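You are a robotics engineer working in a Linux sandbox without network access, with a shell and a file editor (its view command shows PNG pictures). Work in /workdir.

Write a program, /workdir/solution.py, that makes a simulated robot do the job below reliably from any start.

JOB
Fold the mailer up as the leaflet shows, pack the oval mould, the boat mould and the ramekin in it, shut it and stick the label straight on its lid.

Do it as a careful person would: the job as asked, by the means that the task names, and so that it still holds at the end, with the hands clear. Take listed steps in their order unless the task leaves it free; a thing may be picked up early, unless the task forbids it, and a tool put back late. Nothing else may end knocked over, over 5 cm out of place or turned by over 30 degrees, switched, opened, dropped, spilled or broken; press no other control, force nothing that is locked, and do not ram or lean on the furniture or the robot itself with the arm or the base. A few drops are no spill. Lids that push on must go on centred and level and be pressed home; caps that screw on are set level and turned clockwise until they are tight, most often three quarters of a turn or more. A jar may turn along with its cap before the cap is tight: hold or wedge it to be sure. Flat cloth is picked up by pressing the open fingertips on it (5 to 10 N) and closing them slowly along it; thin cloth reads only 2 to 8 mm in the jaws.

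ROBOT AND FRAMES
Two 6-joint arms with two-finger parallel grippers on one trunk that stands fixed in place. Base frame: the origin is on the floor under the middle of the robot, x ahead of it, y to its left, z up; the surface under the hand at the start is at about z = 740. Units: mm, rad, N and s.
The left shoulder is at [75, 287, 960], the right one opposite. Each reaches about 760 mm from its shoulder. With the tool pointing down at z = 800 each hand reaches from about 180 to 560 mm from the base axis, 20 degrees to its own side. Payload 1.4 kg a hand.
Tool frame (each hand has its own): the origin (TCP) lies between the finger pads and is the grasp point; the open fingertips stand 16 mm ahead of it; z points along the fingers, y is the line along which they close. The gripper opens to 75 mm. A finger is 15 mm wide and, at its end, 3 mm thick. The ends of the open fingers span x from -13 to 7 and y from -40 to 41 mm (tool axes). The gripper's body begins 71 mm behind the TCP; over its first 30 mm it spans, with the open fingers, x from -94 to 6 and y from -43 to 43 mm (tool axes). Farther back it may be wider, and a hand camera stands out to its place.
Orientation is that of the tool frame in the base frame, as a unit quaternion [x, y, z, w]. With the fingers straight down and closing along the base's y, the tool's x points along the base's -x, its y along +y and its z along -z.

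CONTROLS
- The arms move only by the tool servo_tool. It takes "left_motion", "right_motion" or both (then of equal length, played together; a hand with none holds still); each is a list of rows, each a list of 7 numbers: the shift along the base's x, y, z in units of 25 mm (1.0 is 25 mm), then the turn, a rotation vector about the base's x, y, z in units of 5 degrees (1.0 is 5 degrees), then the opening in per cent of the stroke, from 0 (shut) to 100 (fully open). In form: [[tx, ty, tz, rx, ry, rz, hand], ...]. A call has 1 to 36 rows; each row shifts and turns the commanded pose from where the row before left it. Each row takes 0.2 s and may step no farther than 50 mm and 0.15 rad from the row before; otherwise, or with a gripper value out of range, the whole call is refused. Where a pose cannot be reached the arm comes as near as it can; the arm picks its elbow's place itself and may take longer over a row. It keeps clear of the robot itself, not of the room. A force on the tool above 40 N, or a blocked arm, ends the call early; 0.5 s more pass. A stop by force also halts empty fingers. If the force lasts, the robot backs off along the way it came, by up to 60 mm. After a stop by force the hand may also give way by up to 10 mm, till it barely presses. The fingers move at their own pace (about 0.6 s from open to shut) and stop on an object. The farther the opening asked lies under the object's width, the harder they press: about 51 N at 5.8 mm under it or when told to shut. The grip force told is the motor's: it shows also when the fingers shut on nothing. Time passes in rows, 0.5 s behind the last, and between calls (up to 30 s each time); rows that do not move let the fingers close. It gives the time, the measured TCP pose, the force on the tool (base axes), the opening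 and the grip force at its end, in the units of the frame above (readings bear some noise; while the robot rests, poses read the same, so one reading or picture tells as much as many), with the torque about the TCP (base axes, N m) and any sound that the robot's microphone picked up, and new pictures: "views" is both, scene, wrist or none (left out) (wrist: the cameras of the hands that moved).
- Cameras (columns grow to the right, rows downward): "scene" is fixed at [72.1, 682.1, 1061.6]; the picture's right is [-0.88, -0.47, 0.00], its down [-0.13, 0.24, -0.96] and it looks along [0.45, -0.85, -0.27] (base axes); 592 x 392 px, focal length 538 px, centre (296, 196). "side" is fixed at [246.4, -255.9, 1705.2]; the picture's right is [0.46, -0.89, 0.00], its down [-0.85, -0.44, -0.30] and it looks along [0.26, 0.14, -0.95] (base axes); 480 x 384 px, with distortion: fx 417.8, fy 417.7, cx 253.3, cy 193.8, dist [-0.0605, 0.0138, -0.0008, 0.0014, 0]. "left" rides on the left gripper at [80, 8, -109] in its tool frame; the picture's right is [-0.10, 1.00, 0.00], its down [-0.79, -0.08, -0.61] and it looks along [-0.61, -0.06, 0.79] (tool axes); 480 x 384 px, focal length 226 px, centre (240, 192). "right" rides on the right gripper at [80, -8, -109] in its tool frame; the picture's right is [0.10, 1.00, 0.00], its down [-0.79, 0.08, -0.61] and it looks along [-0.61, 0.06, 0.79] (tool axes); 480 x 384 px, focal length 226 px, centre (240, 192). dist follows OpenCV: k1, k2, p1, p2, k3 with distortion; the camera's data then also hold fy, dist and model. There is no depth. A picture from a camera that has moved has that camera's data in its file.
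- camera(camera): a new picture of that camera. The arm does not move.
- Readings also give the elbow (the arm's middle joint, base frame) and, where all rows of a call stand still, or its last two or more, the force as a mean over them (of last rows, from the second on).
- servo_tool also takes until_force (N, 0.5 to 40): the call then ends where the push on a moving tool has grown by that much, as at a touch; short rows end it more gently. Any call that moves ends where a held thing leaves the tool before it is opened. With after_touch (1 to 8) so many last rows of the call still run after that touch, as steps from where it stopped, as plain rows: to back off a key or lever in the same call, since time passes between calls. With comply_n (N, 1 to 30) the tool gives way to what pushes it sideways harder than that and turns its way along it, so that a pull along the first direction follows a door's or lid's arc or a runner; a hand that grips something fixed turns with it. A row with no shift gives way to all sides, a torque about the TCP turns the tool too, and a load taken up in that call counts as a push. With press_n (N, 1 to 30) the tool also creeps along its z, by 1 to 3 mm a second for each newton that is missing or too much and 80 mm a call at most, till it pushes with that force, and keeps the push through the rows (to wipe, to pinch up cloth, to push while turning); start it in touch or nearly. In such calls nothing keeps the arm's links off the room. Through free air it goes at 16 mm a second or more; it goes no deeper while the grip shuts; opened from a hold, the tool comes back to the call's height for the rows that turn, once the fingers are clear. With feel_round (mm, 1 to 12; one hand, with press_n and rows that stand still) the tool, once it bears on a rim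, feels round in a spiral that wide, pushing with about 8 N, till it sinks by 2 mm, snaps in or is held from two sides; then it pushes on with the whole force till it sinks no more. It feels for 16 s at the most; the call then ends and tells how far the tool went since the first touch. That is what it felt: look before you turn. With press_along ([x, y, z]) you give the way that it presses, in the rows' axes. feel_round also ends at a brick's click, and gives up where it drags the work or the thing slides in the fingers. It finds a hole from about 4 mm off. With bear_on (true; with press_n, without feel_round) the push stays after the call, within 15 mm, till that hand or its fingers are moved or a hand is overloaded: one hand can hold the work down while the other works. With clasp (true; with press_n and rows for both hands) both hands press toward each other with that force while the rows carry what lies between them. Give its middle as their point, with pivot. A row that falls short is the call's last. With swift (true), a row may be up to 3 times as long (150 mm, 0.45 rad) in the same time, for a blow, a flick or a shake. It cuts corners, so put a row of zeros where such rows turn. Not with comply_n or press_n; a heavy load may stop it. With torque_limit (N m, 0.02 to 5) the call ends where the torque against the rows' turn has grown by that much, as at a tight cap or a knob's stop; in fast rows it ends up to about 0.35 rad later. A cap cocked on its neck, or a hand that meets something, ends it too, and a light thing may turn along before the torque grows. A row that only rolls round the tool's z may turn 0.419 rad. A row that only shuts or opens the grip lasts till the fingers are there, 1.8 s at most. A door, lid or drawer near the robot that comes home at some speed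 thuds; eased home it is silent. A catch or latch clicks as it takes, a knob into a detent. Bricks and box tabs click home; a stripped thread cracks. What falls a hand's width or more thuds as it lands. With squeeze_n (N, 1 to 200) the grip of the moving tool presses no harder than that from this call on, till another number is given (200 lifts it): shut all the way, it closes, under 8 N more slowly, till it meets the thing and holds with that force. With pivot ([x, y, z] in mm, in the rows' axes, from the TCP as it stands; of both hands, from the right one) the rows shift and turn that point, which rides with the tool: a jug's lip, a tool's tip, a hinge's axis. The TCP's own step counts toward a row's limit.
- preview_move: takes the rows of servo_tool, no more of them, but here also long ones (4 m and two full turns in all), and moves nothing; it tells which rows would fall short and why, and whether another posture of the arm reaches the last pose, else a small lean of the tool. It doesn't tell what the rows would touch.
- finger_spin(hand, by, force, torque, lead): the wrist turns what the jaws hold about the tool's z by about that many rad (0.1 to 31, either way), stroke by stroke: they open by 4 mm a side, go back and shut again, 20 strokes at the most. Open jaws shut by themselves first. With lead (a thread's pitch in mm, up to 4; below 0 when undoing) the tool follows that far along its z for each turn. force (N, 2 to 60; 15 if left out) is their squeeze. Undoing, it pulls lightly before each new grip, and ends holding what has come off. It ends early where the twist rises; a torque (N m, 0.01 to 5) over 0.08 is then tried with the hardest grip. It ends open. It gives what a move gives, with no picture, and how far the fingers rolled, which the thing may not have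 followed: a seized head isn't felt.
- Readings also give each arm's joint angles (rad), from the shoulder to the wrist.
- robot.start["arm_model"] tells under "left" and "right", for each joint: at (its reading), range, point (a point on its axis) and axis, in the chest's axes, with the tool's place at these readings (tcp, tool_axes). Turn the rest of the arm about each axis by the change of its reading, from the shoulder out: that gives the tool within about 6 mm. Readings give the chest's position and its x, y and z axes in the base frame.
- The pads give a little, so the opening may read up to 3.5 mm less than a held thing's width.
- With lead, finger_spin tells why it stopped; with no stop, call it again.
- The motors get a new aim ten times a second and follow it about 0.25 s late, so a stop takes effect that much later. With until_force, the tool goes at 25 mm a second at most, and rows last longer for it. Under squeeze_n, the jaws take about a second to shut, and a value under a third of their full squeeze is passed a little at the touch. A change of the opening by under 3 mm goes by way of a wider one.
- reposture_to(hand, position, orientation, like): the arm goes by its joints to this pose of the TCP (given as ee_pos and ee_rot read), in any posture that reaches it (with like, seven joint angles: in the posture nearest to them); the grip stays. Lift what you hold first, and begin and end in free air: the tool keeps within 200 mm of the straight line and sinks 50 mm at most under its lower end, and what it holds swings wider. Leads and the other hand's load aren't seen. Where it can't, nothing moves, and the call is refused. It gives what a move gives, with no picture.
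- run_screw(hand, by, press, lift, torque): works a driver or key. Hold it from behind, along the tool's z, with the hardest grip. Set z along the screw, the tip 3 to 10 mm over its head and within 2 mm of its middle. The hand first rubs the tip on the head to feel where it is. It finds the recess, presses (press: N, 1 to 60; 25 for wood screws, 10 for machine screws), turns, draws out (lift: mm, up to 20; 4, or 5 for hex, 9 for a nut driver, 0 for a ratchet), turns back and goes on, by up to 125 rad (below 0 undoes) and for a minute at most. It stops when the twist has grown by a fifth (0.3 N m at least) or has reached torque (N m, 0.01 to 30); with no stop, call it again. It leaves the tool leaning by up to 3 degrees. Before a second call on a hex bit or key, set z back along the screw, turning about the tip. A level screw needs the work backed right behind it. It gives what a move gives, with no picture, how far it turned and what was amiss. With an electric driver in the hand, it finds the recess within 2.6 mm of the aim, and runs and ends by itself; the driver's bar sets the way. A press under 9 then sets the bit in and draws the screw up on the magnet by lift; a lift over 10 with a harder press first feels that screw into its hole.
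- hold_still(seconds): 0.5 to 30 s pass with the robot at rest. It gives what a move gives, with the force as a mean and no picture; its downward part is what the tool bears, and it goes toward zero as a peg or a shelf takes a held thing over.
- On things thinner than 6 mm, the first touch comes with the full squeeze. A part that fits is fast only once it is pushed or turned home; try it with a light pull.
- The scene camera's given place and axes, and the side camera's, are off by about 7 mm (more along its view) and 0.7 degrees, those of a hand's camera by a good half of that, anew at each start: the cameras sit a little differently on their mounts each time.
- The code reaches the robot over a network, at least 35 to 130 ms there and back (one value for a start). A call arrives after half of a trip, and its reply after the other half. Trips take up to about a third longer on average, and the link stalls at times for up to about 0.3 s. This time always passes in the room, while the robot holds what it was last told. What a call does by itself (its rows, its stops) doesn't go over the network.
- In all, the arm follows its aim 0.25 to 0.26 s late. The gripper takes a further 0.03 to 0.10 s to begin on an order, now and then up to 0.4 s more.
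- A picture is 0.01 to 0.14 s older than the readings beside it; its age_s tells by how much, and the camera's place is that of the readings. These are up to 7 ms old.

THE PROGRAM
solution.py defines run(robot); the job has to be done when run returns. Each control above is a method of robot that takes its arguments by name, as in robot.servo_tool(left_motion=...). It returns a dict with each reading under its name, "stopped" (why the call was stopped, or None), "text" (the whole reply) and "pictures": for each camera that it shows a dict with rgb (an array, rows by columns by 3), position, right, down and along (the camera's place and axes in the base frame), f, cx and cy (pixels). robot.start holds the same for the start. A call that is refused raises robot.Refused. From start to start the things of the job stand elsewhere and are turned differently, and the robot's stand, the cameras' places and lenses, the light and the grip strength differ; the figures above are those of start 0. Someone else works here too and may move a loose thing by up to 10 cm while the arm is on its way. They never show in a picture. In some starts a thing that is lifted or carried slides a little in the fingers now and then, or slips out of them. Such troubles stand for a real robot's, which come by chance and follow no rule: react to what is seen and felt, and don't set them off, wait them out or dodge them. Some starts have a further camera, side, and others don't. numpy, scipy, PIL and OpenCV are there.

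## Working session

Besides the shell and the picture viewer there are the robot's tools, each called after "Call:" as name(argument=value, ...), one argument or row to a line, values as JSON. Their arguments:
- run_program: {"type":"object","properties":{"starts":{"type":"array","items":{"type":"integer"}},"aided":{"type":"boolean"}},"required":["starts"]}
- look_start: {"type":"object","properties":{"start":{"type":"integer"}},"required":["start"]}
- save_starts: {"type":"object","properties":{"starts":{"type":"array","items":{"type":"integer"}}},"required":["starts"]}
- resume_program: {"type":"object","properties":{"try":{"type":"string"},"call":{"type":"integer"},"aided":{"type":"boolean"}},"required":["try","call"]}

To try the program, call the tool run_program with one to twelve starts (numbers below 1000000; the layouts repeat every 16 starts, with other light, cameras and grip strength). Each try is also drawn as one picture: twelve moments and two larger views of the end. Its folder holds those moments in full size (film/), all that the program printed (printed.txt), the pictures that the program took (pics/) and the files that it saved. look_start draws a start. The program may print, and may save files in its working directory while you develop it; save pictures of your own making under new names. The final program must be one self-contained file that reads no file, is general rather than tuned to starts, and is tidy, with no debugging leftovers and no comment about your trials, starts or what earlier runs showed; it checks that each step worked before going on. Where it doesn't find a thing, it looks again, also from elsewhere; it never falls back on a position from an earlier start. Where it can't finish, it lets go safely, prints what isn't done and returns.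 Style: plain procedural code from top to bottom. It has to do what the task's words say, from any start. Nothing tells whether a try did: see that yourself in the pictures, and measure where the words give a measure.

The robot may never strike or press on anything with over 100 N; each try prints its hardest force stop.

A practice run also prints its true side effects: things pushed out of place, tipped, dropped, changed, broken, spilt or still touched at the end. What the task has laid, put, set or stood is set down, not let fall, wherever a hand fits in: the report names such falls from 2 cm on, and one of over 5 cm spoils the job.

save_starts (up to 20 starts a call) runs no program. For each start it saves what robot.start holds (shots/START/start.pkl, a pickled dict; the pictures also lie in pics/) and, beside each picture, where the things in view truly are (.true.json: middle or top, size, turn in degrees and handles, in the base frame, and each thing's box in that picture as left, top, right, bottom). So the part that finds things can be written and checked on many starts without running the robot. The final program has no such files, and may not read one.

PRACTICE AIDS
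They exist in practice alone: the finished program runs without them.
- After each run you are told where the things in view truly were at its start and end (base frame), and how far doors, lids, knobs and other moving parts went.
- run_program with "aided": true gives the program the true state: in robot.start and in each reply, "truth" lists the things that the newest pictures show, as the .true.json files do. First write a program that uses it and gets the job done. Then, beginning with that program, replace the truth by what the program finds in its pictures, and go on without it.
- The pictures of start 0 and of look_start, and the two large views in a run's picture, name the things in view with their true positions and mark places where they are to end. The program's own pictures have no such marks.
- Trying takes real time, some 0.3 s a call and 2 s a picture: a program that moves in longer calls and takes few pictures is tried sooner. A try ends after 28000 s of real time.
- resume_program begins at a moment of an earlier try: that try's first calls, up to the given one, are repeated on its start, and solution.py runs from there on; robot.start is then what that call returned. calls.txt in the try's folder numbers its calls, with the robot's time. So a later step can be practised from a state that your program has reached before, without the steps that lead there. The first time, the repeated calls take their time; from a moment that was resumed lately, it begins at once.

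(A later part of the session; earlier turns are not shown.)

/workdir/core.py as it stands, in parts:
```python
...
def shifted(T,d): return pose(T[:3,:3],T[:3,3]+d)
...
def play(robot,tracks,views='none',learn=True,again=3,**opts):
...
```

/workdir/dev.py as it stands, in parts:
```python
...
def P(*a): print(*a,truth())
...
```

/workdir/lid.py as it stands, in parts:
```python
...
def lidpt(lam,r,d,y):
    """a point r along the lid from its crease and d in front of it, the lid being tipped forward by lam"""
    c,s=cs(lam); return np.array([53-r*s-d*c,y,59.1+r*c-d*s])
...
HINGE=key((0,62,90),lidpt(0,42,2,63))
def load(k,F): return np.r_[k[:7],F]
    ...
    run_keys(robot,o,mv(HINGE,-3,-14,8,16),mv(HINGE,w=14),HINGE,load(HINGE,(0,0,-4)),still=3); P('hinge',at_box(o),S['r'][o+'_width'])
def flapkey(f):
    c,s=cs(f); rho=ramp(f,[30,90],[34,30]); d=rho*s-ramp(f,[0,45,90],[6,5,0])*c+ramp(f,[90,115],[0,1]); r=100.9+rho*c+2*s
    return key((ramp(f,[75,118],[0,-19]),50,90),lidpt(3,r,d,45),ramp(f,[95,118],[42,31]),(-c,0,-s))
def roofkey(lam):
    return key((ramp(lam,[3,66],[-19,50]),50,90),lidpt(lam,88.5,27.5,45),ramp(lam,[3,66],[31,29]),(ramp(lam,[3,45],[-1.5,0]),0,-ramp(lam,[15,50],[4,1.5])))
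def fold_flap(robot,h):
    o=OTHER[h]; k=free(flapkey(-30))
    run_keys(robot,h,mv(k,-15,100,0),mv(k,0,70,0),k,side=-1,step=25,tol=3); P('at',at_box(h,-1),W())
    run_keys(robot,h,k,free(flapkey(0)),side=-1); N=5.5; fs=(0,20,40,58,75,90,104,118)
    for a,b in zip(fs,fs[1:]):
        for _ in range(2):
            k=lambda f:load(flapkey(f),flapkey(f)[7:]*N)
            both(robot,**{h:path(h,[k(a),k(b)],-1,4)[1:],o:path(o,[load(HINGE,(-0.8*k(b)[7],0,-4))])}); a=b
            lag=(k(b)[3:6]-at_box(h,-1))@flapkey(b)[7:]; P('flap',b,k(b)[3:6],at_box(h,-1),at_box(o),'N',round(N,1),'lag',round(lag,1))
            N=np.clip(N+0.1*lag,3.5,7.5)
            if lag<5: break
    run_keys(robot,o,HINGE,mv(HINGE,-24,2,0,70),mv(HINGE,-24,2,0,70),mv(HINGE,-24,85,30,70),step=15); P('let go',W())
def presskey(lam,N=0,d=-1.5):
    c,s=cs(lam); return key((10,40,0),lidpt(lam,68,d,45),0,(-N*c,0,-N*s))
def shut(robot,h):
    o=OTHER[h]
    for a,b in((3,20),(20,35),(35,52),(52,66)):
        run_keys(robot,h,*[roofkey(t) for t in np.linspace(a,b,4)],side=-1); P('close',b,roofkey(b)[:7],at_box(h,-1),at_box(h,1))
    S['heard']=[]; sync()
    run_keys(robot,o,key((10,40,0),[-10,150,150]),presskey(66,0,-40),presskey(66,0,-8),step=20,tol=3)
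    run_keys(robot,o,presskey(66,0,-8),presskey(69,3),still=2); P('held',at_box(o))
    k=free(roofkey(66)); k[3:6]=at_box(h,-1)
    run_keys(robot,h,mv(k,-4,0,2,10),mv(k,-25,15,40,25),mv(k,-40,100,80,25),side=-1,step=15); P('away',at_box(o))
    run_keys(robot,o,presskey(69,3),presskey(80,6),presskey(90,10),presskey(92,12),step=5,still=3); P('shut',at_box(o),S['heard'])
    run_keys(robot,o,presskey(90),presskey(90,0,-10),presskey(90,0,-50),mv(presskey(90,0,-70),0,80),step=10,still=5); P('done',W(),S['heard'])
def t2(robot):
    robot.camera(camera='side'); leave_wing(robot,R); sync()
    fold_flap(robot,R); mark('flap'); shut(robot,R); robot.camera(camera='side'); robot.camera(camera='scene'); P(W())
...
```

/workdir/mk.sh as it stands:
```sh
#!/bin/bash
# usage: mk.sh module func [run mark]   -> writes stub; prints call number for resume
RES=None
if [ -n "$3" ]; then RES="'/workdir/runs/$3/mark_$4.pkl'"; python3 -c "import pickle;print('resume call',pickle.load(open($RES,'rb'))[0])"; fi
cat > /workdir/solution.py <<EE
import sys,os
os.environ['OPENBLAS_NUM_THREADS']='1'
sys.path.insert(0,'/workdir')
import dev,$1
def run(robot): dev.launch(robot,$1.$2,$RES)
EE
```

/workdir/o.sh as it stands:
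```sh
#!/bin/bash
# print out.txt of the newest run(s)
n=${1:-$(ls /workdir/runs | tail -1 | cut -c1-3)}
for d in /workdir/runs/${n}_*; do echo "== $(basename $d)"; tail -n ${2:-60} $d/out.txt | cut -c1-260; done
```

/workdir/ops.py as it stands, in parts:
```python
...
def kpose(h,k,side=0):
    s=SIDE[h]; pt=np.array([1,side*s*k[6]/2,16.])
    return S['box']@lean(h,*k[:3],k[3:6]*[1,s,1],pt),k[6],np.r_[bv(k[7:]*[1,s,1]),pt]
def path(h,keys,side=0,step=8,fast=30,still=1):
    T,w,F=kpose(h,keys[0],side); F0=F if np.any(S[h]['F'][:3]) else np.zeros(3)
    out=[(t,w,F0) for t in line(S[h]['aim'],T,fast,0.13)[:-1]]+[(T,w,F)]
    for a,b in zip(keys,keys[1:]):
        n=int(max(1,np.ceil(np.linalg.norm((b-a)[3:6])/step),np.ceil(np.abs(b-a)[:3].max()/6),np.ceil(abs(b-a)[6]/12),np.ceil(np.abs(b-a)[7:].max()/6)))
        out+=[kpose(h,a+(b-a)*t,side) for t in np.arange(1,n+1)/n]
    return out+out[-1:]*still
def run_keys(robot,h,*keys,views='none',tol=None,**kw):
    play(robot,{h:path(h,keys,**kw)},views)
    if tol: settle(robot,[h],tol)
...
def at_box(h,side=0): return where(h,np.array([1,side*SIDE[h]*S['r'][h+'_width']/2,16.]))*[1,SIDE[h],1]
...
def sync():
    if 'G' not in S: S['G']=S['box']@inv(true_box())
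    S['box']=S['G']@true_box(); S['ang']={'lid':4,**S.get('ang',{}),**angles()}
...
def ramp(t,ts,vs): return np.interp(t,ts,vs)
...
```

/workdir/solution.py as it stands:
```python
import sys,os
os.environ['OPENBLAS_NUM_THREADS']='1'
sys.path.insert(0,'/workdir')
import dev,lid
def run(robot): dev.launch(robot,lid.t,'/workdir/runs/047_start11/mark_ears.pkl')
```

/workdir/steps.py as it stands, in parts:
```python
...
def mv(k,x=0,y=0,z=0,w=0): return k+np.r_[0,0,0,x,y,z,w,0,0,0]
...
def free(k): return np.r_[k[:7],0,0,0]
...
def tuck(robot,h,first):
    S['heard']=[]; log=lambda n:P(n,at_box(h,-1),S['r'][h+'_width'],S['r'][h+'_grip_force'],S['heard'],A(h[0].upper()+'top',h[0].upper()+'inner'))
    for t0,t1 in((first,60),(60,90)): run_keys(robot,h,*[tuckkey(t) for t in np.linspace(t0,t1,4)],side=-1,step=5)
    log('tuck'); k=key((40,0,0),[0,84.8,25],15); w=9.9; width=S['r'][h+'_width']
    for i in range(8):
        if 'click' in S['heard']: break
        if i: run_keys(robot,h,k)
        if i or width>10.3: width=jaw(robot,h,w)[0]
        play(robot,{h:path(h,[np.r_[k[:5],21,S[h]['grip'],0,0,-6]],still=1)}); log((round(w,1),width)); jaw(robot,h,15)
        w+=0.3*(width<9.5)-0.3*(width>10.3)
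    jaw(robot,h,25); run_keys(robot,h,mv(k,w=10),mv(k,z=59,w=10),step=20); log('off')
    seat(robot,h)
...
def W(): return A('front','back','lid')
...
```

```bash
cd /workdir && ./o.sh "" 100 | grep -v -E '^[0-9]+ (rolled|under|60|side|ear|wing|flat|grip|over|off|at|lid|hinge) ' | cut -c1-130
```

```text
== 060_start11
112 MARK overright
114 STOP stopped in row 8 (right hand): the held thing left the tool; the comma
115 tuck [ 2.1 77.4 26. ] 10.6 3.1 [] Rtop=70.4 Rinner=107.5 Rinner=108 Rtop=70 @[400.0, -1.0, 742.0] 1 t0
117 (9.9, 10.6) [-1.6 76.9 20.1] 10.8 4.4 [] Rtop=70.4 Rinner=107.5  @[399.0, -1.0, 741.0] 1 t0
121 STOP stopped in row 3 (right hand): the held thing left the tool; the comma
122 (9.6, 10.4) [-8.  81.9 11.7] 10.0 1.5 [] Rtop=80.0 Rinner=100.3 Rinner=100 Rtop=80 @[396.0, -3.0, 742.0] 1 t0
126 (9.3, 9.8) [-7.5 81.4 11.7] 9.2 29.2 ['click'] Rtop=83.0 Rinner=97.5 Rinner=98 Rtop=83 @[398.0, -3.0, 742.0] 1 t0
130 seat [ 1.5 65.3 49.5] ['click'] Rinner=91 Rtop=88 Rwing=-2 @[399.0, -2.0, 742.0] 1 t0
132 MARK sideR
148 MARK overleft
150 STOP stopped in row 8 (left hand): the held thing left the tool; the comman
151 tuck [ 1.9 77.8 25.5] 10.5 3.9 [] Ltop=70.4 Linner=107.0 Linner=107 Ltop=70 @[401.0, -6.0, 742.0] 1 t0
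153 (9.9, 10.4) [ 0.6 77.8 20.7] 10.6 3.8 [] Ltop=70.5 Linner=107.2  @[401.0, -6.0, 741.0] 1 t0
157 (9.6, 10.2) [ 0.1 80.  19.2] 10.3 3.4 [] Ltop=70.2 Linner=108.4  @[399.0, -4.0, 741.0] 1 t0
161 (9.6, 9.5) [-3.1 81.4 16. ] 9.7 4.3 ['click'] Ltop=82.8 Linner=97.6 Linner=98 Louter=90 Ltop=83 @[398.0, -4.0, 742.0] 1 t0
165 seat [ 2.2 67.6 48.1] ['click'] Linner=85 Ltop=94 @[398.0, -4.0, 742.0] 1 t0
167 MARK sideL
186 MARK wings
192 flap 20 [ 39.6  45.  192.1] [ 38.8  42.9 192.4] [ 52.   56.5 107.6] N 5.5 lag -0.7 flap=13 @[411.0, 11.0, 742.0] -1 t0
193 flap 40 [ 28.8  45.  185.7] [ 36.8  43.7 190.9] [ 51.4  56.6 106.9] N 5.4 lag 9.4 flap=15 @[411.0, 11.0, 741.0] -1 t0
194 flap 40 [ 28.8  45.  185.7] [ 35.9  43.1 190.8] [ 51.5  56.5 107. ] N 6.4 lag 8.7  @[411.0, 11.0, 741.0] -1 t0
195 flap 58 [ 21.4  45.  177.2] [ 23.1  43.5 183.3] [ 51.4  56.6 106.9] N 7.2 lag 6.0 flap=44 @[411.0, 11.0, 742.0] -1 t0
196 flap 58 [ 21.4  45.  177.2] [ 22.9  43.6 182.9] [ 51.4  56.6 106.9] N 7.5 lag 5.6  @[411.0, 11.0, 742.0] -1 t0
197 flap 75 [ 17.7  45.  168.3] [ 24.3  43.9 181.4] [ 51.1  56.5 107.4] N 7.5 lag 14.4 flap=47 @[411.0, 11.0, 742.0] -1 t0
198 flap 75 [ 17.7  45.  168.3] [ 24.3  43.9 181.4] [ 50.5  56.7 106.9] N 7.5 lag 14.4  @[411.0, 11.0, 742.0] -1 t0
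199 flap 90 [ 17.7  45.  160.3] [ 43.8  45.8 164.3] [ 50.   55.8 107.2] N 7.5 lag 4.0 flap=28 @[411.0, 10.0, 741.0] -1 t0
200 flap 104 [ 18.4  45.  153. ] [ 48.5  48.5 143.3] [ 47.   55.9 107.1] N 7.5 lag -16.7 back=91 flap=24 lid=-0 @[410.0, 10.0, 741
201 flap 118 [ 20.9  45.  146.1] [ 50.4  53.2 128.9] [ 46.  56. 107.] N 5.8 lag -29.0  @[409.0, 9.0, 741.0] 1 t0
202 let go front~91.0 back=91.3 lid=0.3 Lwing=104 @[410.0, 8.0, 741.0] -5 t0
202 MARK flap
203 close 20 [ -0.4  50.   90.   -3.1  45.  132.9  30.5] [-14.2  50.9 121.5] [ 16.6  51.2 119.6] lid=2 @[369.0, 15.0, 742.0] -22 t
204 close 35 [ 16.   50.   90.  -20.3  45.  115.8  30. ] [-32.9  50.9 106.6] [ -3.4  51.1 113.3]  @[367.0, 16.0, 746.0] -22 t14
205 close 52 [ 34.7  50.   90.  -33.7  45.   91.9  29.4] [-43.5  49.6  79.4] [-17.9  49.1  95.4]  @[330.0, 13.0, 706.0] -1 t62
206 close 66 [ 50.  50.  90. -39.  45.  70.  29.] [-51.9  51.7  53.2] [-31.3  50.8  75.2]  @[330.0, 13.0, 706.0] -1 t62
210 held [-27.3  50.5  71.6]  @[330.0, 13.0, 706.0] -1 t62
211 away [-26.9  50.4  71.6] flap=30 @[330.0, 13.0, 706.0] -1 t62
212 shut [-34.5  71.   20.4] ['thud']  @[385.0, -92.0, 57.0] -37 t91
213 done front~90.9 back~91.3 lid~1.8 ['thud']  @[383.0, -92.0, 53.0] -38 t90
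215 front~90.9 back~91.3 lid~1.8  @[383.0, -92.0, 53.0] -38 t90
215 MARK end
215 END real 332 cpu 5 sim None
```

```bash
cd /workdir && python3 - <<'E'
s=open('steps.py').read()
s=s.replace("w=9.9; width=","w=9.7; width=")
open('steps.py','w').write(s)
s=open('lid.py').read()
a=s.index("def fold_flap("); b=s.index("def presskey(")
s=s[:a]+'''def creep(robot,h,keyf,angle,end,N,step=12,side=-1,other=None,most=12):
    """small steps along an arc, each from where the fingertip has really got to"""
    a=angle()
    for _ in range(25):
        goal=min(a+step,end); k=keyf(goal); k=load(k,keyf(goal-step/2)[7:]*N); S[h]['F']=np.zeros(3)
        tracks={h:[kpose(h,k,side)]*2}
        if other: tracks[OTHER[h]]=path(OTHER[h],[other(k)])
        play(robot,tracks); was,a=a,angle(); P('creep',round(goal),round(a),round(N,1),k[3:6],at_box(h,side),at_box(OTHER[h]))
        if a>end-4 and goal==end: return True
        N=np.clip(N+np.clip((goal-a-3)/8,-1.5,1),2,most)
    return False
def fold_flap(robot,h):
    o=OTHER[h]; k=free(flapkey(-30))
    run_keys(robot,h,mv(k,-15,100,0),mv(k,0,70,0),k,side=-1,step=25,tol=3); P('at',at_box(h,-1),W())
    run_keys(robot,h,k,free(flapkey(0)),side=-1)
    def angle():
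        p=at_box(h,-1)-lidpt(3,100.9,0,0); return ramp(np.degrees(np.arctan2(-p[0],p[2])),[-20,-10,38,86,115,145],[-10,0,45,90,118,148])
    if not creep(robot,h,flapkey,angle,118,5,other=lambda k:load(HINGE,(-0.7*k[7],0,-4))): raise RuntimeError('flap')
    run_keys(robot,o,HINGE,mv(HINGE,-24,2,0,70),mv(HINGE,-24,2,0,70),mv(HINGE,-24,85,30,70),step=15); P('let go',W())
'''+s[b:]
s=s.replace("def t2(robot):\n    robot.camera(camera='side'); leave_wing","def t2(robot):\n    robot.camera(camera='side'); leave_wing")
open('lid.py','w').write(s)
E
./mk.sh lid t2 060_start11 wings
```

```text
resume call 186
```

Call:
resume_program(
  try="060_start11",
  call=186,
  aided=true,
)

```text
start 11: the program ran to its end; ended at 392 s after 2 calls; force stops 0; side effects: none; picture: runs/061_start11/film.png
truly, at the start (base frame, mm): mailer middle [427.0, -25.0, 741.0], turned -90.0 degrees; oval mould middle [450.0, -374.0, 749.0], turned -26.0 degrees; mailer inside top [431.0, -25.0, 743.0], turned -90.0 degrees; boat mould middle [470.0, 304.0, 748.0], turned 167.0 degrees; ramekin middle [577.0, 300.0, 751.0], turned 129.0 degrees; label middle [524.0, -355.0, 815.0], turned -90.0 degrees; mailer right front ear middle [348.0, -132.0, 741.0], turned to -0.0 degrees (shut 90.0, open 0.0); mailer left front ear middle [348.0, 83.0, 741.0], turned to -0.0 degrees (shut 90.0, open 0.0); mailer right wall top middle [427.0, -174.0, 741.0], turned to -0.0 degrees (shut 90.0, open 0.0); mailer right outer wall middle [427.0, -142.0, 741.0], turned to -0.0 degrees (shut 90.0, open 0.0); mailer right inner wall middle [427.0, -206.0, 741.0], turned to -0.0 degrees (shut 90.0, open 0.0); mailer left wall top middle [427.0, 125.0, 741.0], turned to -0.0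 degrees (shut 90.0, open 0.0); mailer left outer wall middle [427.0, 93.0, 741.0], turned to -0.0 degrees (shut 90.0, open 0.0); mailer left inner wall middle [427.0, 157.0, 741.0], turned to -0.0 degrees (shut 90.0, open 0.0); mailer front wall middle [347.0, -24.0, 741.0], turned to -0.0 degrees (shut 90.0, open 0.0); mailer right back ear middle [506.0, -132.0, 741.0], turned to 0.0 degrees (shut 90.0, open 0.0)
truly, at the end (base frame, mm): mailer middle [468.0, 60.0, 741.0], turned -79.0 degrees; oval mould middle [450.0, -374.0, 749.0], turned -26.0 degrees; mailer inside top [471.0, 61.0, 743.0], turned -79.0 degrees; boat mould middle [476.0, 305.0, 748.0], turned -179.0 degrees; ramekin middle [577.0, 300.0, 751.0], turned 129.0 degrees; label middle [524.0, -355.0, 815.0], turned -90.0 degrees; mailer lid middle [521.0, 71.0, 849.0], turned to -0.1 degrees (shut 90.0, open 0.0); mailer front wall middle [418.0, 50.0, 770.0], turned to 91.3 degrees (shut 90.0, open 0.0); mailer left lid wing middle [502.0, 167.0, 850.0], turned to -0.0 degrees (shut 90.0, open 0.0); mailer back wall middle [519.0, 71.0, 771.0], turned to 88.2 degrees (shut 90.0, open 0.0); mailer left back ear middle [480.0, 150.0, 770.0], turned to 89.9 degrees (shut 90.0, open 0.0); mailer tuck flap middle [523.0, 71.0, 925.0], turned to 1.2 degrees (shut 90.0, open 0.0); mailer right wall top middle [484.0, -23.0, 799.0], turned to 93.8 degrees (shut 90.0, open 0.0); mailer left front ear middle [383.0, 147.0, 769.0], turned to -41.7 degrees (shut 90.0, open 0.0); mailer right inner wall middle [483.0, -19.0, 771.0], turned to 85.5 degrees (shut 90.0, open 0.0); mailer right outer wall middle [485.0, -26.0, 771.0], turned to 89.5 degrees (shut 90.0, open 0.0)
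truly, parts that move: mailer right front ear turns from 90 (shut) to 0 (open) degrees: -0 at the start, -0 to 90 on the way, 89.5 at the end; mailer left front ear turns from 90 (shut) to 0 (open) degrees: -0 at the start, -41.8 to -0 on the way, -41.7 at the end; mailer right wall top turns from 90 (shut) to 0 (open) degrees: -0 at the start, -0 to 98.8 on the way, 93.8 at the end; mailer right outer wall turns from 90 (shut) to 0 (open) degrees: -0 at the start, -0 to 90.4 on the way, 89.5 at the end; mailer right inner wall turns from 90 (shut) to 0 (open) degrees: -0 at the start, -0 to 107.7 on the way, 85.5 at the end; mailer left wall top turns from 90 (shut) to 0 (open) degrees: -0 at the start, -0 to 2.4 on the way, 0.9 at the end; mailer left outer wall turns from 90 (shut) to 0 (open) degrees: -0 at the start, -0 to 14 on the way, 0 at the end; mailer left inner wall turns from 90 (shut) to 0 (open) degrees: -0 at the start, -0 to 1.2 on the way, 1.1 at the end
```

```bash
cd /workdir && ./o.sh "" 100 | cut -c1-140
```

```text
== 061_start11
188 off front=91.3 back=88.2 lid=-0.1 Lbear=90 Lfear=-42 Rfear=90 Rinner=86 Rtop=94 back=88 front=91 @[468.0, 60.0, 741.0] 11 t0
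188 UNREACH right 41 [578.   7. 940.]
188 Traceback (most recent call last):
  File "/workdir/dev.py", line 20, in launch
    try: fn(robot)
         ~~^^^^^^^
  File "/workdir/lid.py", line 60, in t2
    fold_flap(robot,R); mark('flap'); shut(robot,R); robot.camera(camera='side'); robot.camera(camera='scene'); P(W())
    ~~~~~~~~~^^^^^^^^^
  File "/workdir/lid.py", line 39, in fold_flap
    run_keys(robot,h,mv(k,-15,100,0),mv(k,0,70,0),k,side=-1,step=25,tol=3); P('at',at_box(h,-1),W())
    ~~~~~~~~^^^^^^^^^^^^^^^^^^^^^^^^^^^^^^^^^^^^^^^^^^^^^^^^^^^^^^^^^^^^^^
  File "/workdir/ops.py", line 38, in run_keys
    play(robot,{h:path(h,keys,**kw)},views)
    ~~~~^^^^^^^^^^^^^^^^^^^^^^^^^^^^^^^^^^^
  File "/workdir/core.py", line 75, in play
    for h,t in tracks.items(): plan[h],driven[h]=commands(h,t)
                                                 ~~~~~~~~^^^^^
  File "/workdir/core.py", line 54, in commands
    if worst>40: raise RuntimeError('out of reach')
                 ^^^^^^^^^^^^^^^^^^^^^^^^^^^^^^^^^^
RuntimeError: out of reach

188 MARK end
188 END real 3 cpu 1 sim 392.2
```

```bash
cd /workdir; ./mk.sh lid t 047_start11 ears
```

```text
resume call 106
```

Call:
resume_program(
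  try="047_start11",
  call=106,
  aided=true,
)

```text
start 11: the program ran to its end; ended at 411 s after 101 calls; force stops 0; side effects: sb box lid is still touched; sb box flap is still touched; sb box left dust is still touched; picture: runs/062_start11/film.png
truly, at the start (base frame, mm): mailer middle [427.0, -25.0, 741.0], turned -90.0 degrees; oval mould middle [450.0, -374.0, 749.0], turned -26.0 degrees; mailer inside top [431.0, -25.0, 743.0], turned -90.0 degrees; boat mould middle [470.0, 304.0, 748.0], turned 167.0 degrees; ramekin middle [577.0, 300.0, 751.0], turned 129.0 degrees; label middle [524.0, -355.0, 815.0], turned -90.0 degrees; mailer right front ear middle [348.0, -132.0, 741.0], turned to -0.0 degrees (shut 90.0, open 0.0); mailer left front ear middle [348.0, 83.0, 741.0], turned to -0.0 degrees (shut 90.0, open 0.0); mailer right wall top middle [427.0, -174.0, 741.0], turned to -0.0 degrees (shut 90.0, open 0.0); mailer right outer wall middle [427.0, -142.0, 741.0], turned to -0.0 degrees (shut 90.0, open 0.0); mailer right inner wall middle [427.0, -206.0, 741.0], turned to -0.0 degrees (shut 90.0, open 0.0); mailer left wall top middle [427.0, 125.0, 741.0], turned to -0.0 degrees (shut 90.0, open 0.0); mailer left outer wall middle [427.0, 93.0, 741.0], turned to -0.0 degrees (shut 90.0, open 0.0); mailer left inner wall middle [427.0, 157.0, 741.0], turned to -0.0 degrees (shut 90.0, open 0.0); mailer front wall middle [347.0, -24.0, 741.0], turned to -0.0 degrees (shut 90.0, open 0.0); mailer right back ear middle [506.0, -132.0, 741.0], turned to 0.0 degrees (shut 90.0, open 0.0)
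truly, at the end (base frame, mm): mailer middle [398.0, 12.0, 741.0], turned -90.0 degrees; oval mould middle [450.0, -374.0, 749.0], turned -26.0 degrees; mailer inside top [402.0, 12.0, 743.0], turned -90.0 degrees; boat mould middle [470.0, 304.0, 748.0], turned 167.0 degrees; ramekin middle [577.0, 300.0, 751.0], turned 129.0 degrees; label middle [524.0, -355.0, 815.0], turned -90.0 degrees; mailer left lid wing middle [443.0, 69.0, 849.0], turned to 172.0 degrees (shut 90.0, open 0.0); mailer tuck flap middle [425.0, 12.0, 917.0], turned to 39.8 degrees (shut 90.0, open 0.0); mailer lid middle [446.0, 12.0, 849.0], turned to 4.5 degrees (shut 90.0, open 0.0); mailer left wall top middle [398.0, 98.0, 799.0], turned to 93.2 degrees (shut 90.0, open 0.0); mailer right lid wing middle [425.0, -62.0, 848.0], turned to 96.2 degrees (shut 90.0, open 0.0); mailer left back ear middle [427.0, 98.0, 769.0], turned to 89.4 degrees (shut 90.0, open 0.0); mailer left inner wall middle [398.0, 94.0, 771.0], turned to 86.1 degrees (shut 90.0, open 0.0); mailer left outer wall middle [398.0, 101.0, 771.0], turned to 89.5 degrees (shut 90.0, open 0.0); mailer back wall middle [450.0, 12.0, 771.0], turned to 89.7 degrees (shut 90.0, open 0.0); mailer left front ear middle [369.0, 97.0, 769.0], turned to 89.4 degrees (shut 90.0, open 0.0)
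truly, parts that move: mailer right front ear turns from 90 (shut) to 0 (open) degrees: -0 at the start, -0 to 89.5 on the way, 89.4 at the end; mailer left front ear turns from 90 (shut) to 0 (open) degrees: -0 at the start, -41.8 to 163.4 on the way, 89.4 at the end; mailer right wall top turns from 90 (shut) to 0 (open) degrees: -0 at the start, -0 to 98.8 on the way, 88.4 at the end; mailer right outer wall turns from 90 (shut) to 0 (open) degrees: -0 at the start, -0 to 90 on the way, 89.5 at the end; mailer right inner wall turns from 90 (shut) to 0 (open) degrees: -0 at the start, -0 to 108.1 on the way, 90.8 at the end; mailer left wall top turns from 90 (shut) to 0 (open) degrees: -0 at the start, -0 to 99 on the way, 93.2 at the end; mailer left outer wall turns from 90 (shut) to 0 (open) degrees: -0 at the start, -0 to 90.1 on the way, 89.5 at the end; mailer left inner wall turns from 90 (shut) to 0 (open) degrees: -0 at the start, -0 to 108.3 on the way, 86.1 at the end
```

```bash
cd /workdir && ./o.sh "" 100 | grep -v -E '^[0-9]+ (rolled|under|60|side|ear|wing|flat|grip|over|off|at|lid|hinge|MARK|STOP|seat) ' | cut -c1-130
```

```text
== 062_start11
114 tuck [ 4.4 76.2 26.4] 10.5 2.8 [] Rtop=70.3 Rinner=107.9 Rinner=108 Rtop=70 @[402.0, 1.0, 741.0] 2 t0
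116 (9.7, 10.5) [ 2.1 76.1 20.9] 10.9 4.3 [] Rtop=70.3 Rinner=108.0  @[402.0, 1.0, 741.0] 2 t0
120 (9.4, 9.5) [-5.6 78.7 15.6] 9.6 1.9 ['click'] Rtop=81.1 Rinner=99.3 Rinner=99 Rtop=81 @[401.0, -1.0, 742.0] 2 t0
148 tuck [ 2.2 77.7 26.5] 9.3 4.0 [] Ltop=72.1 Linner=108.1 Linner=108 Ltop=72 @[401.0, -6.0, 742.0] 1 t0
149 (9.7, 9.3) [ 1.8 78.5 21.5] 9.7 6.1 ['click'] Ltop=82.4 Linner=98.0 Linner=98 Ltop=82 @[401.0, -6.0, 741.0] 1 t0
183 creep 5 22 5 [ 48.8  45.  194. ] [ 39.9  41.9 192.9] [ 50.1  55.5 103.3] flap=10 lid=4 @[400.0, 10.0, 742.0] 2 t0
184 creep 34 29 3.5 [ 31.8  45.  188.2] [ 35.   41.8 192.4] [ 48.5  56.  102.9]  @[398.0, 11.0, 742.0] 1 t0
185 creep 41 31 3.7 [ 28.2  45.  185.1] [ 34.4  42.1 191.8] [ 47.7  55.3 102.8] flap=12 @[398.0, 11.0, 741.0] 1 t0
186 creep 43 34 4.7 [ 27.7  45.  184.6] [ 33.1  41.6 189.3] [ 48.3  56.2 102.7]  @[398.0, 12.0, 741.0] 1 t0
187 creep 46 36 5.3 [ 26.1  45.  183. ] [ 32.2  42.  188.8] [ 47.8  55.4 102.7]  @[398.0, 12.0, 741.0] 1 t0
188 creep 48 38 6.3 [ 25.4  45.  182.2] [ 30.9  42.1 188.1] [ 47.7  55.5 102.6] flap=15 @[398.0, 12.0, 741.0] 0 t0
189 creep 50 44 7.1 [ 24.3  45.  181.1] [ 27.3  41.  186.9] [ 47.8  55.4 102.6] flap=19 @[398.0, 12.0, 741.0] 0 t0
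190 creep 56 49 7.5 [ 22.   45.  178.2] [ 27.   42.4 182.6] [ 47.8  55.4 102.6] flap=25 @[398.0, 12.0, 741.0] 0 t0
191 creep 61 53 8.0 [ 20.5  45.  175.7] [ 25.3  42.7 180.9] [ 47.8  55.4 102.6] flap=29 @[398.0, 12.0, 741.0] 0 t0
192 creep 65 61 8.6 [ 19.4  45.  173.5] [ 21.7  42.1 178.3] [ 48.   55.4 103.4] flap=40 @[398.0, 12.0, 742.0] 0 t0
193 creep 73 62 8.8 [ 18.   45.  169.5] [ 22.5  42.4 176.6] [ 47.7  55.5 102.5]  @[398.0, 12.0, 742.0] 0 t0
194 creep 74 63 9.7 [ 17.8  45.  168.6] [ 24.3  43.  175. ] [ 47.7  55.5 102.5]  @[398.0, 12.0, 742.0] 0 t0
195 creep 75 63 10.7 [ 17.7  45.  168.3] [ 24.   43.1 174.9] [ 47.8  55.5 102.5] flap=42 @[398.0, 12.0, 742.0] 0 t0
196 creep 75 64 11.7 [ 17.7  45.  168. ] [ 23.7  43.2 174.6] [ 47.7  55.6 103. ]  @[398.0, 12.0, 742.0] 0 t0
197 creep 76 66 12.0 [ 17.6  45.  167.6] [ 23.6  42.6 173.8] [ 47.8  55.5 102.5]  @[398.0, 12.0, 742.0] 0 t0
198 creep 78 67 12.0 [ 17.5  45.  166.9] [ 24.1  43.3 172.9] [ 47.7  55.6 103. ]  @[398.0, 12.0, 742.0] 0 t0
199 creep 79 67 12.0 [ 17.4  45.  166.3] [ 24.2  43.3 172.9] [ 47.5  55.3 103.3]  @[398.0, 12.0, 742.0] 0 t0
200 creep 79 66 12.0 [ 17.4  45.  166.3] [ 24.1  43.1 173.1] [ 47.9  55.2 103.4]  @[398.0, 12.0, 742.0] 0 t0
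201 creep 78 67 12.0 [ 17.5  45.  166.5] [ 23.9  43.2 172.8] [ 48.4  56.  103.4]  @[398.0, 12.0, 742.0] 0 t0
202 creep 79 66 12.0 [ 17.4  45.  166.1] [ 24.   42.9 173.3] [ 48.   56.1 103.3] flap=43 @[398.0, 12.0, 742.0] 0 t0
203 creep 78 70 12.0 [ 17.5  45.  166.6] [ 22.8  43.3 171.9] [ 48.4  56.  103.4]  @[398.0, 12.0, 742.0] 0 t0
204 creep 82 73 12.0 [ 17.3  45.  164.7] [ 31.3  42.8 166.4] [ 48.1  56.1 103.3]  @[398.0, 12.0, 742.0] 0 t0
205 creep 85 72 12.0 [ 17.4  45.  162.7] [ 32.1  43.3 166.6] [ 47.8  56.2 103.2]  @[398.0, 12.0, 741.0] 0 t0
206 creep 84 71 12.0 [ 17.3  45.  163.5] [ 32.2  43.8 166.9] [ 47.6  56.  103.4] flap=40 @[398.0, 12.0, 741.0] 0 t0
207 creep 83 72 12.0 [ 17.3  45.  164. ] [ 31.2  43.5 167. ] [ 47.6  56.3 103.1]  @[398.0, 12.0, 741.0] 0 t0
207 Traceback (most recent call last):
  File "/workdir/dev.py", line 20, in launch
    try: fn(robot)
         ~~^^^^^^^
  File "/workdir/lid.py", line 68, in t
    swap(robot,R); sync(); fold_ear(robot,L,-1); sync(); anchor(R); roll_side(robot,L); mark('sideL'); lid(robot)
                                                                                                       ~~~^^^^^^^
  File "/workdir/lid.py", line 64, in lid
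    fold_flap(robot,R); mark('flap'); shut(robot,R); robot.camera(camera='side'); robot.camera(camera='scene'); P(W())
    ~~~~~~~~~^^^^^^^^^
  File "/workdir/lid.py", line 43, in fold_flap
    if not creep(robot,h,flapkey,angle,118,5,other=lambda k:load(HINGE,(-0.7*k[7],0,-4))): raise RuntimeError('flap')
                                                                                           ^^^^^^^^^^^^^^^^^^^^^^^^^^
RuntimeError: flap

207 END real 242 cpu 4 sim 411.1
```

```bash
cd /workdir && python3 - <<'E'
s=open('lid.py').read()
a=s.index("def flapkey"); b=s.index("def presskey(")
s=s[:a]+'''def flapkey(f):
    c,s=cs(f); rho=ramp(f,[40,85],[41,36]); d=rho*s-ramp(f,[0,45,90],[6,4,0])*c+ramp(f,[90,115],[0,1]); r=100.9+rho*c+2*s
    c,s=cs(f-ramp(f,[40,90],[14,0]))
    return key((ramp(f,[75,120],[0,-19]),45,90),lidpt(2,r,d,40),ramp(f,[95,120],[48,36]),(-c,0,-s))
def roofkey(lam):
    return key((ramp(lam,[2,68],[-19,50]),45,90),lidpt(lam,84.5,32,40),ramp(lam,[2,68],[36,34]),(ramp(lam,[3,45],[-1.5,0]),0,-ramp(lam,[15,50],[5,2])))
def fold_flap(robot,h):
    o=OTHER[h]; k=free(flapkey(-26))
    run_keys(robot,h,mv(k,-15,100,0),mv(k,0,70,0),k,side=-1,step=25,tol=3); P('at',at_box(h,-1),W())
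    run_keys(robot,h,k,free(flapkey(0)),side=-1); N=6; a=0; F=np.zeros(3)
    for i in range(26):
        shift=np.r_[at_box(o)[0]-lidpt(2,42,2,0)[0]+0.7*F[0],0,0.4*F[2]]; p=at_box(h,-1)-shift-lidpt(2,100.9,0,0)
        a=ramp(np.degrees(np.arctan2(-p[0],p[2])),[-6,41,88,119,149],[0,45,90,120,150]); P('creep',round(a),'r',round(np.hypot(p[0],p[2])),'N',round(N,1),shift,A('flap','lid'))
        if a>116 and goal==120: break
        if i: N=np.clip(N+np.clip((goal-a-4)/8,-1.5,1),3,11)
        goal=min(a+14,120); k=flapkey(goal); F=k[7:]*N; S[h]['F']=np.zeros(3)
        play(robot,{h:[kpose(h,load(mv(k,*shift),F),-1)]*2,o:path(o,[load(HINGE,(-0.8*F[0],0,-4))])})
    else: raise RuntimeError('flap')
    S['box']=S['box']@shifted(np.eye(4),[shift[0],0,0])
    run_keys(robot,o,HINGE,mv(HINGE,-24,2,0,70),mv(HINGE,-24,2,0,70),mv(HINGE,-24,85,30,70),step=15); P('let go',W())
'''+s[b:]
s=s.replace("((3,20),(20,35),(35,52),(52,66))","((2,20),(20,35),(35,52),(52,68))").replace("roofkey(66)","roofkey(68)")
s=s.replace("    S['heard']=[]; sync()\n","    S['heard']=[]; sync()\n    if S['ang']['lid']<55: raise RuntimeError('lid')\n")
open('lid.py','w').write(s)
E
./mk.sh lid t 047_start11 ears
```

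```text
resume call 106
```

Call:
resume_program(
  try="047_start11",
  call=106,
  aided=true,
)

```text
start 11: the program ran to its end; ended at 426 s after 96 calls; force stops 0; side effects: none; picture: runs/063_start11/film.png
truly, at the start (base frame, mm): mailer middle [427.0, -25.0, 741.0], turned -90.0 degrees; oval mould middle [450.0, -374.0, 749.0], turned -26.0 degrees; mailer inside top [431.0, -25.0, 743.0], turned -90.0 degrees; boat mould middle [470.0, 304.0, 748.0], turned 167.0 degrees; ramekin middle [577.0, 300.0, 751.0], turned 129.0 degrees; label middle [524.0, -355.0, 815.0], turned -90.0 degrees; mailer right front ear middle [348.0, -132.0, 741.0], turned to -0.0 degrees (shut 90.0, open 0.0); mailer left front ear middle [348.0, 83.0, 741.0], turned to -0.0 degrees (shut 90.0, open 0.0); mailer right wall top middle [427.0, -174.0, 741.0], turned to -0.0 degrees (shut 90.0, open 0.0); mailer right outer wall middle [427.0, -142.0, 741.0], turned to -0.0 degrees (shut 90.0, open 0.0); mailer right inner wall middle [427.0, -206.0, 741.0], turned to -0.0 degrees (shut 90.0, open 0.0); mailer left wall top middle [427.0, 125.0, 741.0], turned to -0.0 degrees (shut 90.0, open 0.0); mailer left outer wall middle [427.0, 93.0, 741.0], turned to -0.0 degrees (shut 90.0, open 0.0); mailer left inner wall middle [427.0, 157.0, 741.0], turned to -0.0 degrees (shut 90.0, open 0.0); mailer front wall middle [347.0, -24.0, 741.0], turned to -0.0 degrees (shut 90.0, open 0.0); mailer right back ear middle [506.0, -132.0, 741.0], turned to 0.0 degrees (shut 90.0, open 0.0)
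truly, at the end (base frame, mm): mailer middle [419.0, -10.0, 741.0], turned -86.0 degrees; oval mould middle [450.0, -374.0, 749.0], turned -26.0 degrees; mailer inside top [423.0, -10.0, 743.0], turned -86.0 degrees; boat mould middle [470.0, 304.0, 748.0], turned 167.0 degrees; ramekin middle [577.0, 300.0, 751.0], turned 129.0 degrees; label middle [524.0, -355.0, 815.0], turned -90.0 degrees; mailer left lid wing middle [412.0, 62.0, 813.0], turned to 103.2 degrees (shut 90.0, open 0.0); mailer left wall top middle [414.0, 75.0, 800.0], turned to 89.8 degrees (shut 90.0, open 0.0); mailer left outer wall middle [413.0, 78.0, 771.0], turned to 89.5 degrees (shut 90.0, open 0.0); mailer left inner wall middle [414.0, 71.0, 771.0], turned to 89.5 degrees (shut 90.0, open 0.0); mailer left front ear middle [385.0, 73.0, 769.0], turned to 89.5 degrees (shut 90.0, open 0.0); mailer right lid wing middle [422.0, -85.0, 812.0], turned to 96.3 degrees (shut 90.0, open 0.0); mailer left back ear middle [442.0, 77.0, 769.0], turned to 89.5 degrees (shut 90.0, open 0.0); mailer right wall top middle [425.0, -95.0, 799.0], turned to 94.5 degrees (shut 90.0, open 0.0); mailer tuck flap middle [365.0, -14.0, 850.0], turned to 54.9 degrees (shut 90.0, open 0.0); mailer lid middle [429.0, -10.0, 829.0], turned to 52.3 degrees (shut 90.0, open 0.0)
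truly, parts that move: mailer right front ear turns from 90 (shut) to 0 (open) degrees: -0 at the start, -0 to 89.5 on the way, 89.5 at the end; mailer left front ear turns from 90 (shut) to 0 (open) degrees: -0 at the start, -41.8 to 163.8 on the way, 89.5 at the end; mailer right wall top turns from 90 (shut) to 0 (open) degrees: -0 at the start, -0 to 98.8 on the way, 94.5 at the end; mailer right outer wall turns from 90 (shut) to 0 (open) degrees: -0 at the start, -0 to 89.8 on the way, 89.6 at the end; mailer right inner wall turns from 90 (shut) to 0 (open) degrees: -0 at the start, -0 to 104 on the way, 84.8 at the end; mailer left wall top turns from 90 (shut) to 0 (open) degrees: -0 at the start, -0 to 98.4 on the way, 89.8 at the end; mailer left outer wall turns from 90 (shut) to 0 (open) degrees: -0 at the start, -0 to 90.3 on the way, 89.5 at the end; mailer left inner wall turns from 90 (shut) to 0 (open) degrees: -0 at the start, -0 to 105.5 on the way, 89.5 at the end
```

```bash
cd /workdir && ./o.sh "" 100 | grep -v -E '^[0-9]+ (rolled|under|60|side|ear|wing|flat|grip|over|off|at|lid|hinge|MARK|seat|tuck) ' | cut -c1-130
```

```text
== 063_start11
114 STOP stopped in row 8 (right hand): the held thing left the tool; the comma
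116 (9.7, 9.4) [-4.5 78.3 13.3] 9.7 3.1 ['click'] Rtop=83.9 Rinner=96.5 Rinner=96 Rtop=84 @[399.0, -1.0, 741.0] 1 t0
142 STOP stopped in row 8 (left hand): the held thing left the tool; the comman
144 (9.7, 9.3) [-2.2 80.  16.2] 9.9 3.7 ['click'] Ltop=83.5 Linner=96.9 Linner=97 Ltop=84 @[401.0, -5.0, 741.0] 0 t0
180 creep 0 r 41 N 6 [1.6 0.  0. ] flap=2.6 lid=1.7 flap=3 @[409.0, 4.0, 742.0] 4 t0
181 creep 24 r 41 N 6 [ 0.1  0.  -0. ] flap=14.7 lid=3.9 flap=15 @[410.0, 5.0, 741.0] 2 t0
182 creep 39 r 44 N 4.5 [ 1.3  0.  -0.7] flap=30.1 lid=4.1 flap=30 @[410.0, 5.0, 741.0] 2 t0
183 creep 53 r 43 N 3.8 [ 1.8  0.  -1. ] flap=48.2 lid=4.1 flap=48 @[410.0, 5.0, 742.0] 2 t0
184 creep 68 r 38 N 3.4 [ 2.4  0.  -1.2] flap=67.5 lid=3.9 flap=68 @[410.0, 4.0, 742.0] 3 t0
185 creep 82 r 35 N 3.0 [ 2.2  0.  -1.2] flap=82.0 lid=3.4 flap=82 @[410.0, 4.0, 741.0] 3 t0
186 creep 97 r 40 N 3.0 [ 2.7  0.  -1.2] flap=97.4 lid=3.4 flap=97 @[409.0, 4.0, 742.0] 4 t1
187 creep 111 r 38 N 3.0 [ 3.1  0.  -1.1] flap=112.7 lid=3.2 flap=113 @[410.0, 3.0, 742.0] 4 t1
188 creep 117 r 34 N 3.0 [ 3.1  0.  -1. ] flap=117.7 lid=2.1 flap=118 @[410.0, 3.0, 742.0] 5 t0
189 let go front~90.9 back=88.8 lid=3.5 Lwing=120 @[414.0, 3.0, 742.0] 3 t0
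190 close 20 [ -0.2  45.   90.   -6.   40.  127.6  35.5] [-12.7  36.1 127.2] [ 23.3  35.8 126.3] lid=22 @[413.0, 3.0, 741.0] 3 t0
191 STOP stopped in row 6 (right hand): the held thing left the tool; the comma
192 close 35 [ 15.5  45.   90.  -21.7  40.  110.   35. ] [-42.2  43.6  94. ] [-7.8 43.1 99.8] flap=84 lid=61 @[421.0, -1.0, 741.0]
193 close 52 [ 33.3  45.   90.  -33.3  40.   85.9  34.5] [-50.3  46.8  63.5] [-19.4  46.2  79.6] flap=70 lid=79 @[423.0, 0.0, 741.
194 close 68 [ 50.   45.   90.  -37.3  40.   61.1  34. ] [-49.7  42.4  48. ] [-25.2  42.2  73.3] flap=72 lid=83 @[425.0, 1.0, 741.
197 held [-24.3  51.3  69.8] Lwing=103 @[425.0, 1.0, 741.0] 7 t0
198 away [-24.1  51.1  69.6] back=91 flap=65 @[416.0, -5.0, 741.0] 4 t0
199 shut [-22.  49.  62.] [] flap=41 lid=87 @[418.0, -9.0, 741.0] 4 t0
200 done front~91.3 back~91.3 lid~86.6 [] flap=55 @[419.0, -10.0, 741.0] 4 t0
202 front~91.3 back~91.3 lid=52.3 lid=52 @[419.0, -10.0, 741.0] 4 t0
202 END real 255 cpu 4 sim None
```

```bash
cd /workdir && python3 - <<'E'
s=open('lid.py').read()
s=s.replace("    return key((ramp(lam,[2,68],[-19,50]),45,90),lidpt(lam,84.5,32,40),ramp(lam,[2,68],[36,34]),(ramp(lam,[3,45],[-1.5,0]),0,-ramp(lam,[15,50],[5,2])))",
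"    c,s=cs(lam); n=ramp(lam,[10,50],[3.5,2])\n    return key((ramp(lam,[2,20,68],[-19,4,50]),45,90),lidpt(lam,84.5,32,40),ramp(lam,[2,68],[36,33]),(n*s-0.8*c,0,-n*c-0.8*s))")
s=s.replace("N=6; a=0","N=4.5; a=0")
a=s.index("    for a,b in((2,20)"); b=s.index("    S['heard']=[]; sync()")
s=s[:a]+'''    for i in range(12):
        z=at_box(h,-1)[2]; x=53-at_box(h,-1)[0]; lam=np.degrees(np.arctan2(x,z-59.1))-20.7; P('close',round(lam),at_box(h,-1),S['r'][h+'_width'],A('flap','lid'))
        if lam>65: break
        S[h]['F']=np.zeros(3); play(robot,{h:path(h,[roofkey(min(lam+t,68)) for t in(5,11)],-1)[-3:]})
'''+s[b:]
open('lid.py','w').write(s)
E
./mk.sh lid t 047_start11 ears
```

```text
resume call 106
```

Call:
resume_program(
  try="047_start11",
  call=106,
  aided=true,
)

```text
start 11: the program ran to its end; ended at 434 s after 113 calls; force stops 0; side effects: sb box lid is still touched; sb box flap is still touched; picture: runs/064_start11/film.png
truly, at the start (base frame, mm): mailer middle [427.0, -25.0, 741.0], turned -90.0 degrees; oval mould middle [450.0, -374.0, 749.0], turned -26.0 degrees; mailer inside top [431.0, -25.0, 743.0], turned -90.0 degrees; boat mould middle [470.0, 304.0, 748.0], turned 167.0 degrees; ramekin middle [577.0, 300.0, 751.0], turned 129.0 degrees; label middle [524.0, -355.0, 815.0], turned -90.0 degrees; mailer right front ear middle [348.0, -132.0, 741.0], turned to -0.0 degrees (shut 90.0, open 0.0); mailer left front ear middle [348.0, 83.0, 741.0], turned to -0.0 degrees (shut 90.0, open 0.0); mailer right wall top middle [427.0, -174.0, 741.0], turned to -0.0 degrees (shut 90.0, open 0.0); mailer right outer wall middle [427.0, -142.0, 741.0], turned to -0.0 degrees (shut 90.0, open 0.0); mailer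 right inner wall middle [427.0, -206.0, 741.0], turned to -0.0 degrees (shut 90.0, open 0.0); mailer left wall top middle [427.0, 125.0, 741.0], turned to -0.0 degrees (shut 90.0, open 0.0); mailer left outer wall middle [427.0, 93.0, 741.0], turned to -0.0 degrees (shut 90.0, open 0.0); mailer left inner wall middle [427.0, 157.0, 741.0], turned to -0.0 degrees (shut 90.0, open 0.0); mailer front wall middle [347.0, -24.0, 741.0], turned to -0.0 degrees (shut 90.0, open 0.0); mailer right back ear middle [506.0, -132.0, 741.0], turned to 0.0 degrees (shut 90.0, open 0.0)
truly, at the end (base frame, mm): mailer middle [406.0, 8.0, 741.0], turned -88.0 degrees; oval mould middle [450.0, -374.0, 749.0], turned -26.0 degrees; mailer inside top [410.0, 8.0, 743.0], turned -88.0 degrees; boat mould middle [470.0, 304.0, 748.0], turned 167.0 degrees; ramekin middle [577.0, 300.0, 751.0], turned 129.0 degrees; label middle [524.0, -355.0, 815.0], turned -90.0 degrees; mailer right lid wing middle [407.0, -67.0, 819.0], turned to 96.4 degrees (shut 90.0, open 0.0); mailer tuck flap middle [385.0, 7.0, 842.0], turned to 138.0 degrees (shut 90.0, open 0.0); mailer right wall top middle [408.0, -78.0, 799.0], turned to 94.2 degrees (shut 90.0, open 0.0); mailer lid middle [419.0, 8.0, 834.0], turned to 45.3 degrees (shut 90.0, open 0.0); mailer right inner wall middle [408.0, -74.0, 771.0], turned to 85.0 degrees (shut 90.0, open 0.0); mailer right outer wall middle [408.0, -81.0, 771.0], turned to 89.6 degrees (shut 90.0, open 0.0); mailer front wall middle [355.0, 6.0, 770.0], turned to 90.8 degrees (shut 90.0, open 0.0); mailer right back ear middle [437.0, -77.0, 769.0], turned to 89.5 degrees (shut 90.0, open 0.0); mailer left lid wing middle [412.0, 65.0, 828.0], turned to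 158.4 degrees (shut 90.0, open 0.0); mailer back wall middle [456.0, 9.0, 771.0], turned to 91.3 degrees (shut 90.0, open 0.0)
truly, parts that move: mailer right front ear turns from 90 (shut) to 0 (open) degrees: -0 at the start, -0 to 89.5 on the way, 89.5 at the end; mailer left front ear turns from 90 (shut) to 0 (open) degrees: -0 at the start, -41.8 to 164 on the way, 89.4 at the end; mailer right wall top turns from 90 (shut) to 0 (open) degrees: -0 at the start, -0 to 99 on the way, 94.2 at the end; mailer right outer wall turns from 90 (shut) to 0 (open) degrees: -0 at the start, -0 to 90 on the way, 89.6 at the end; mailer right inner wall turns from 90 (shut) to 0 (open) degrees: -0 at the start, -0 to 104.8 on the way, 85 at the end; mailer left wall top turns from 90 (shut) to 0 (open) degrees: -0 at the start, -0 to 97.6 on the way, 90 at the end; mailer left outer wall turns from 90 (shut) to 0 (open) degrees: -0 at the start, -0 to 90 on the way, 89.5 at the end; mailer left inner wall turns from 90 (shut) to 0 (open) degrees: -0 at the start, -0 to 110.6 on the way, 89.1 at the end
```

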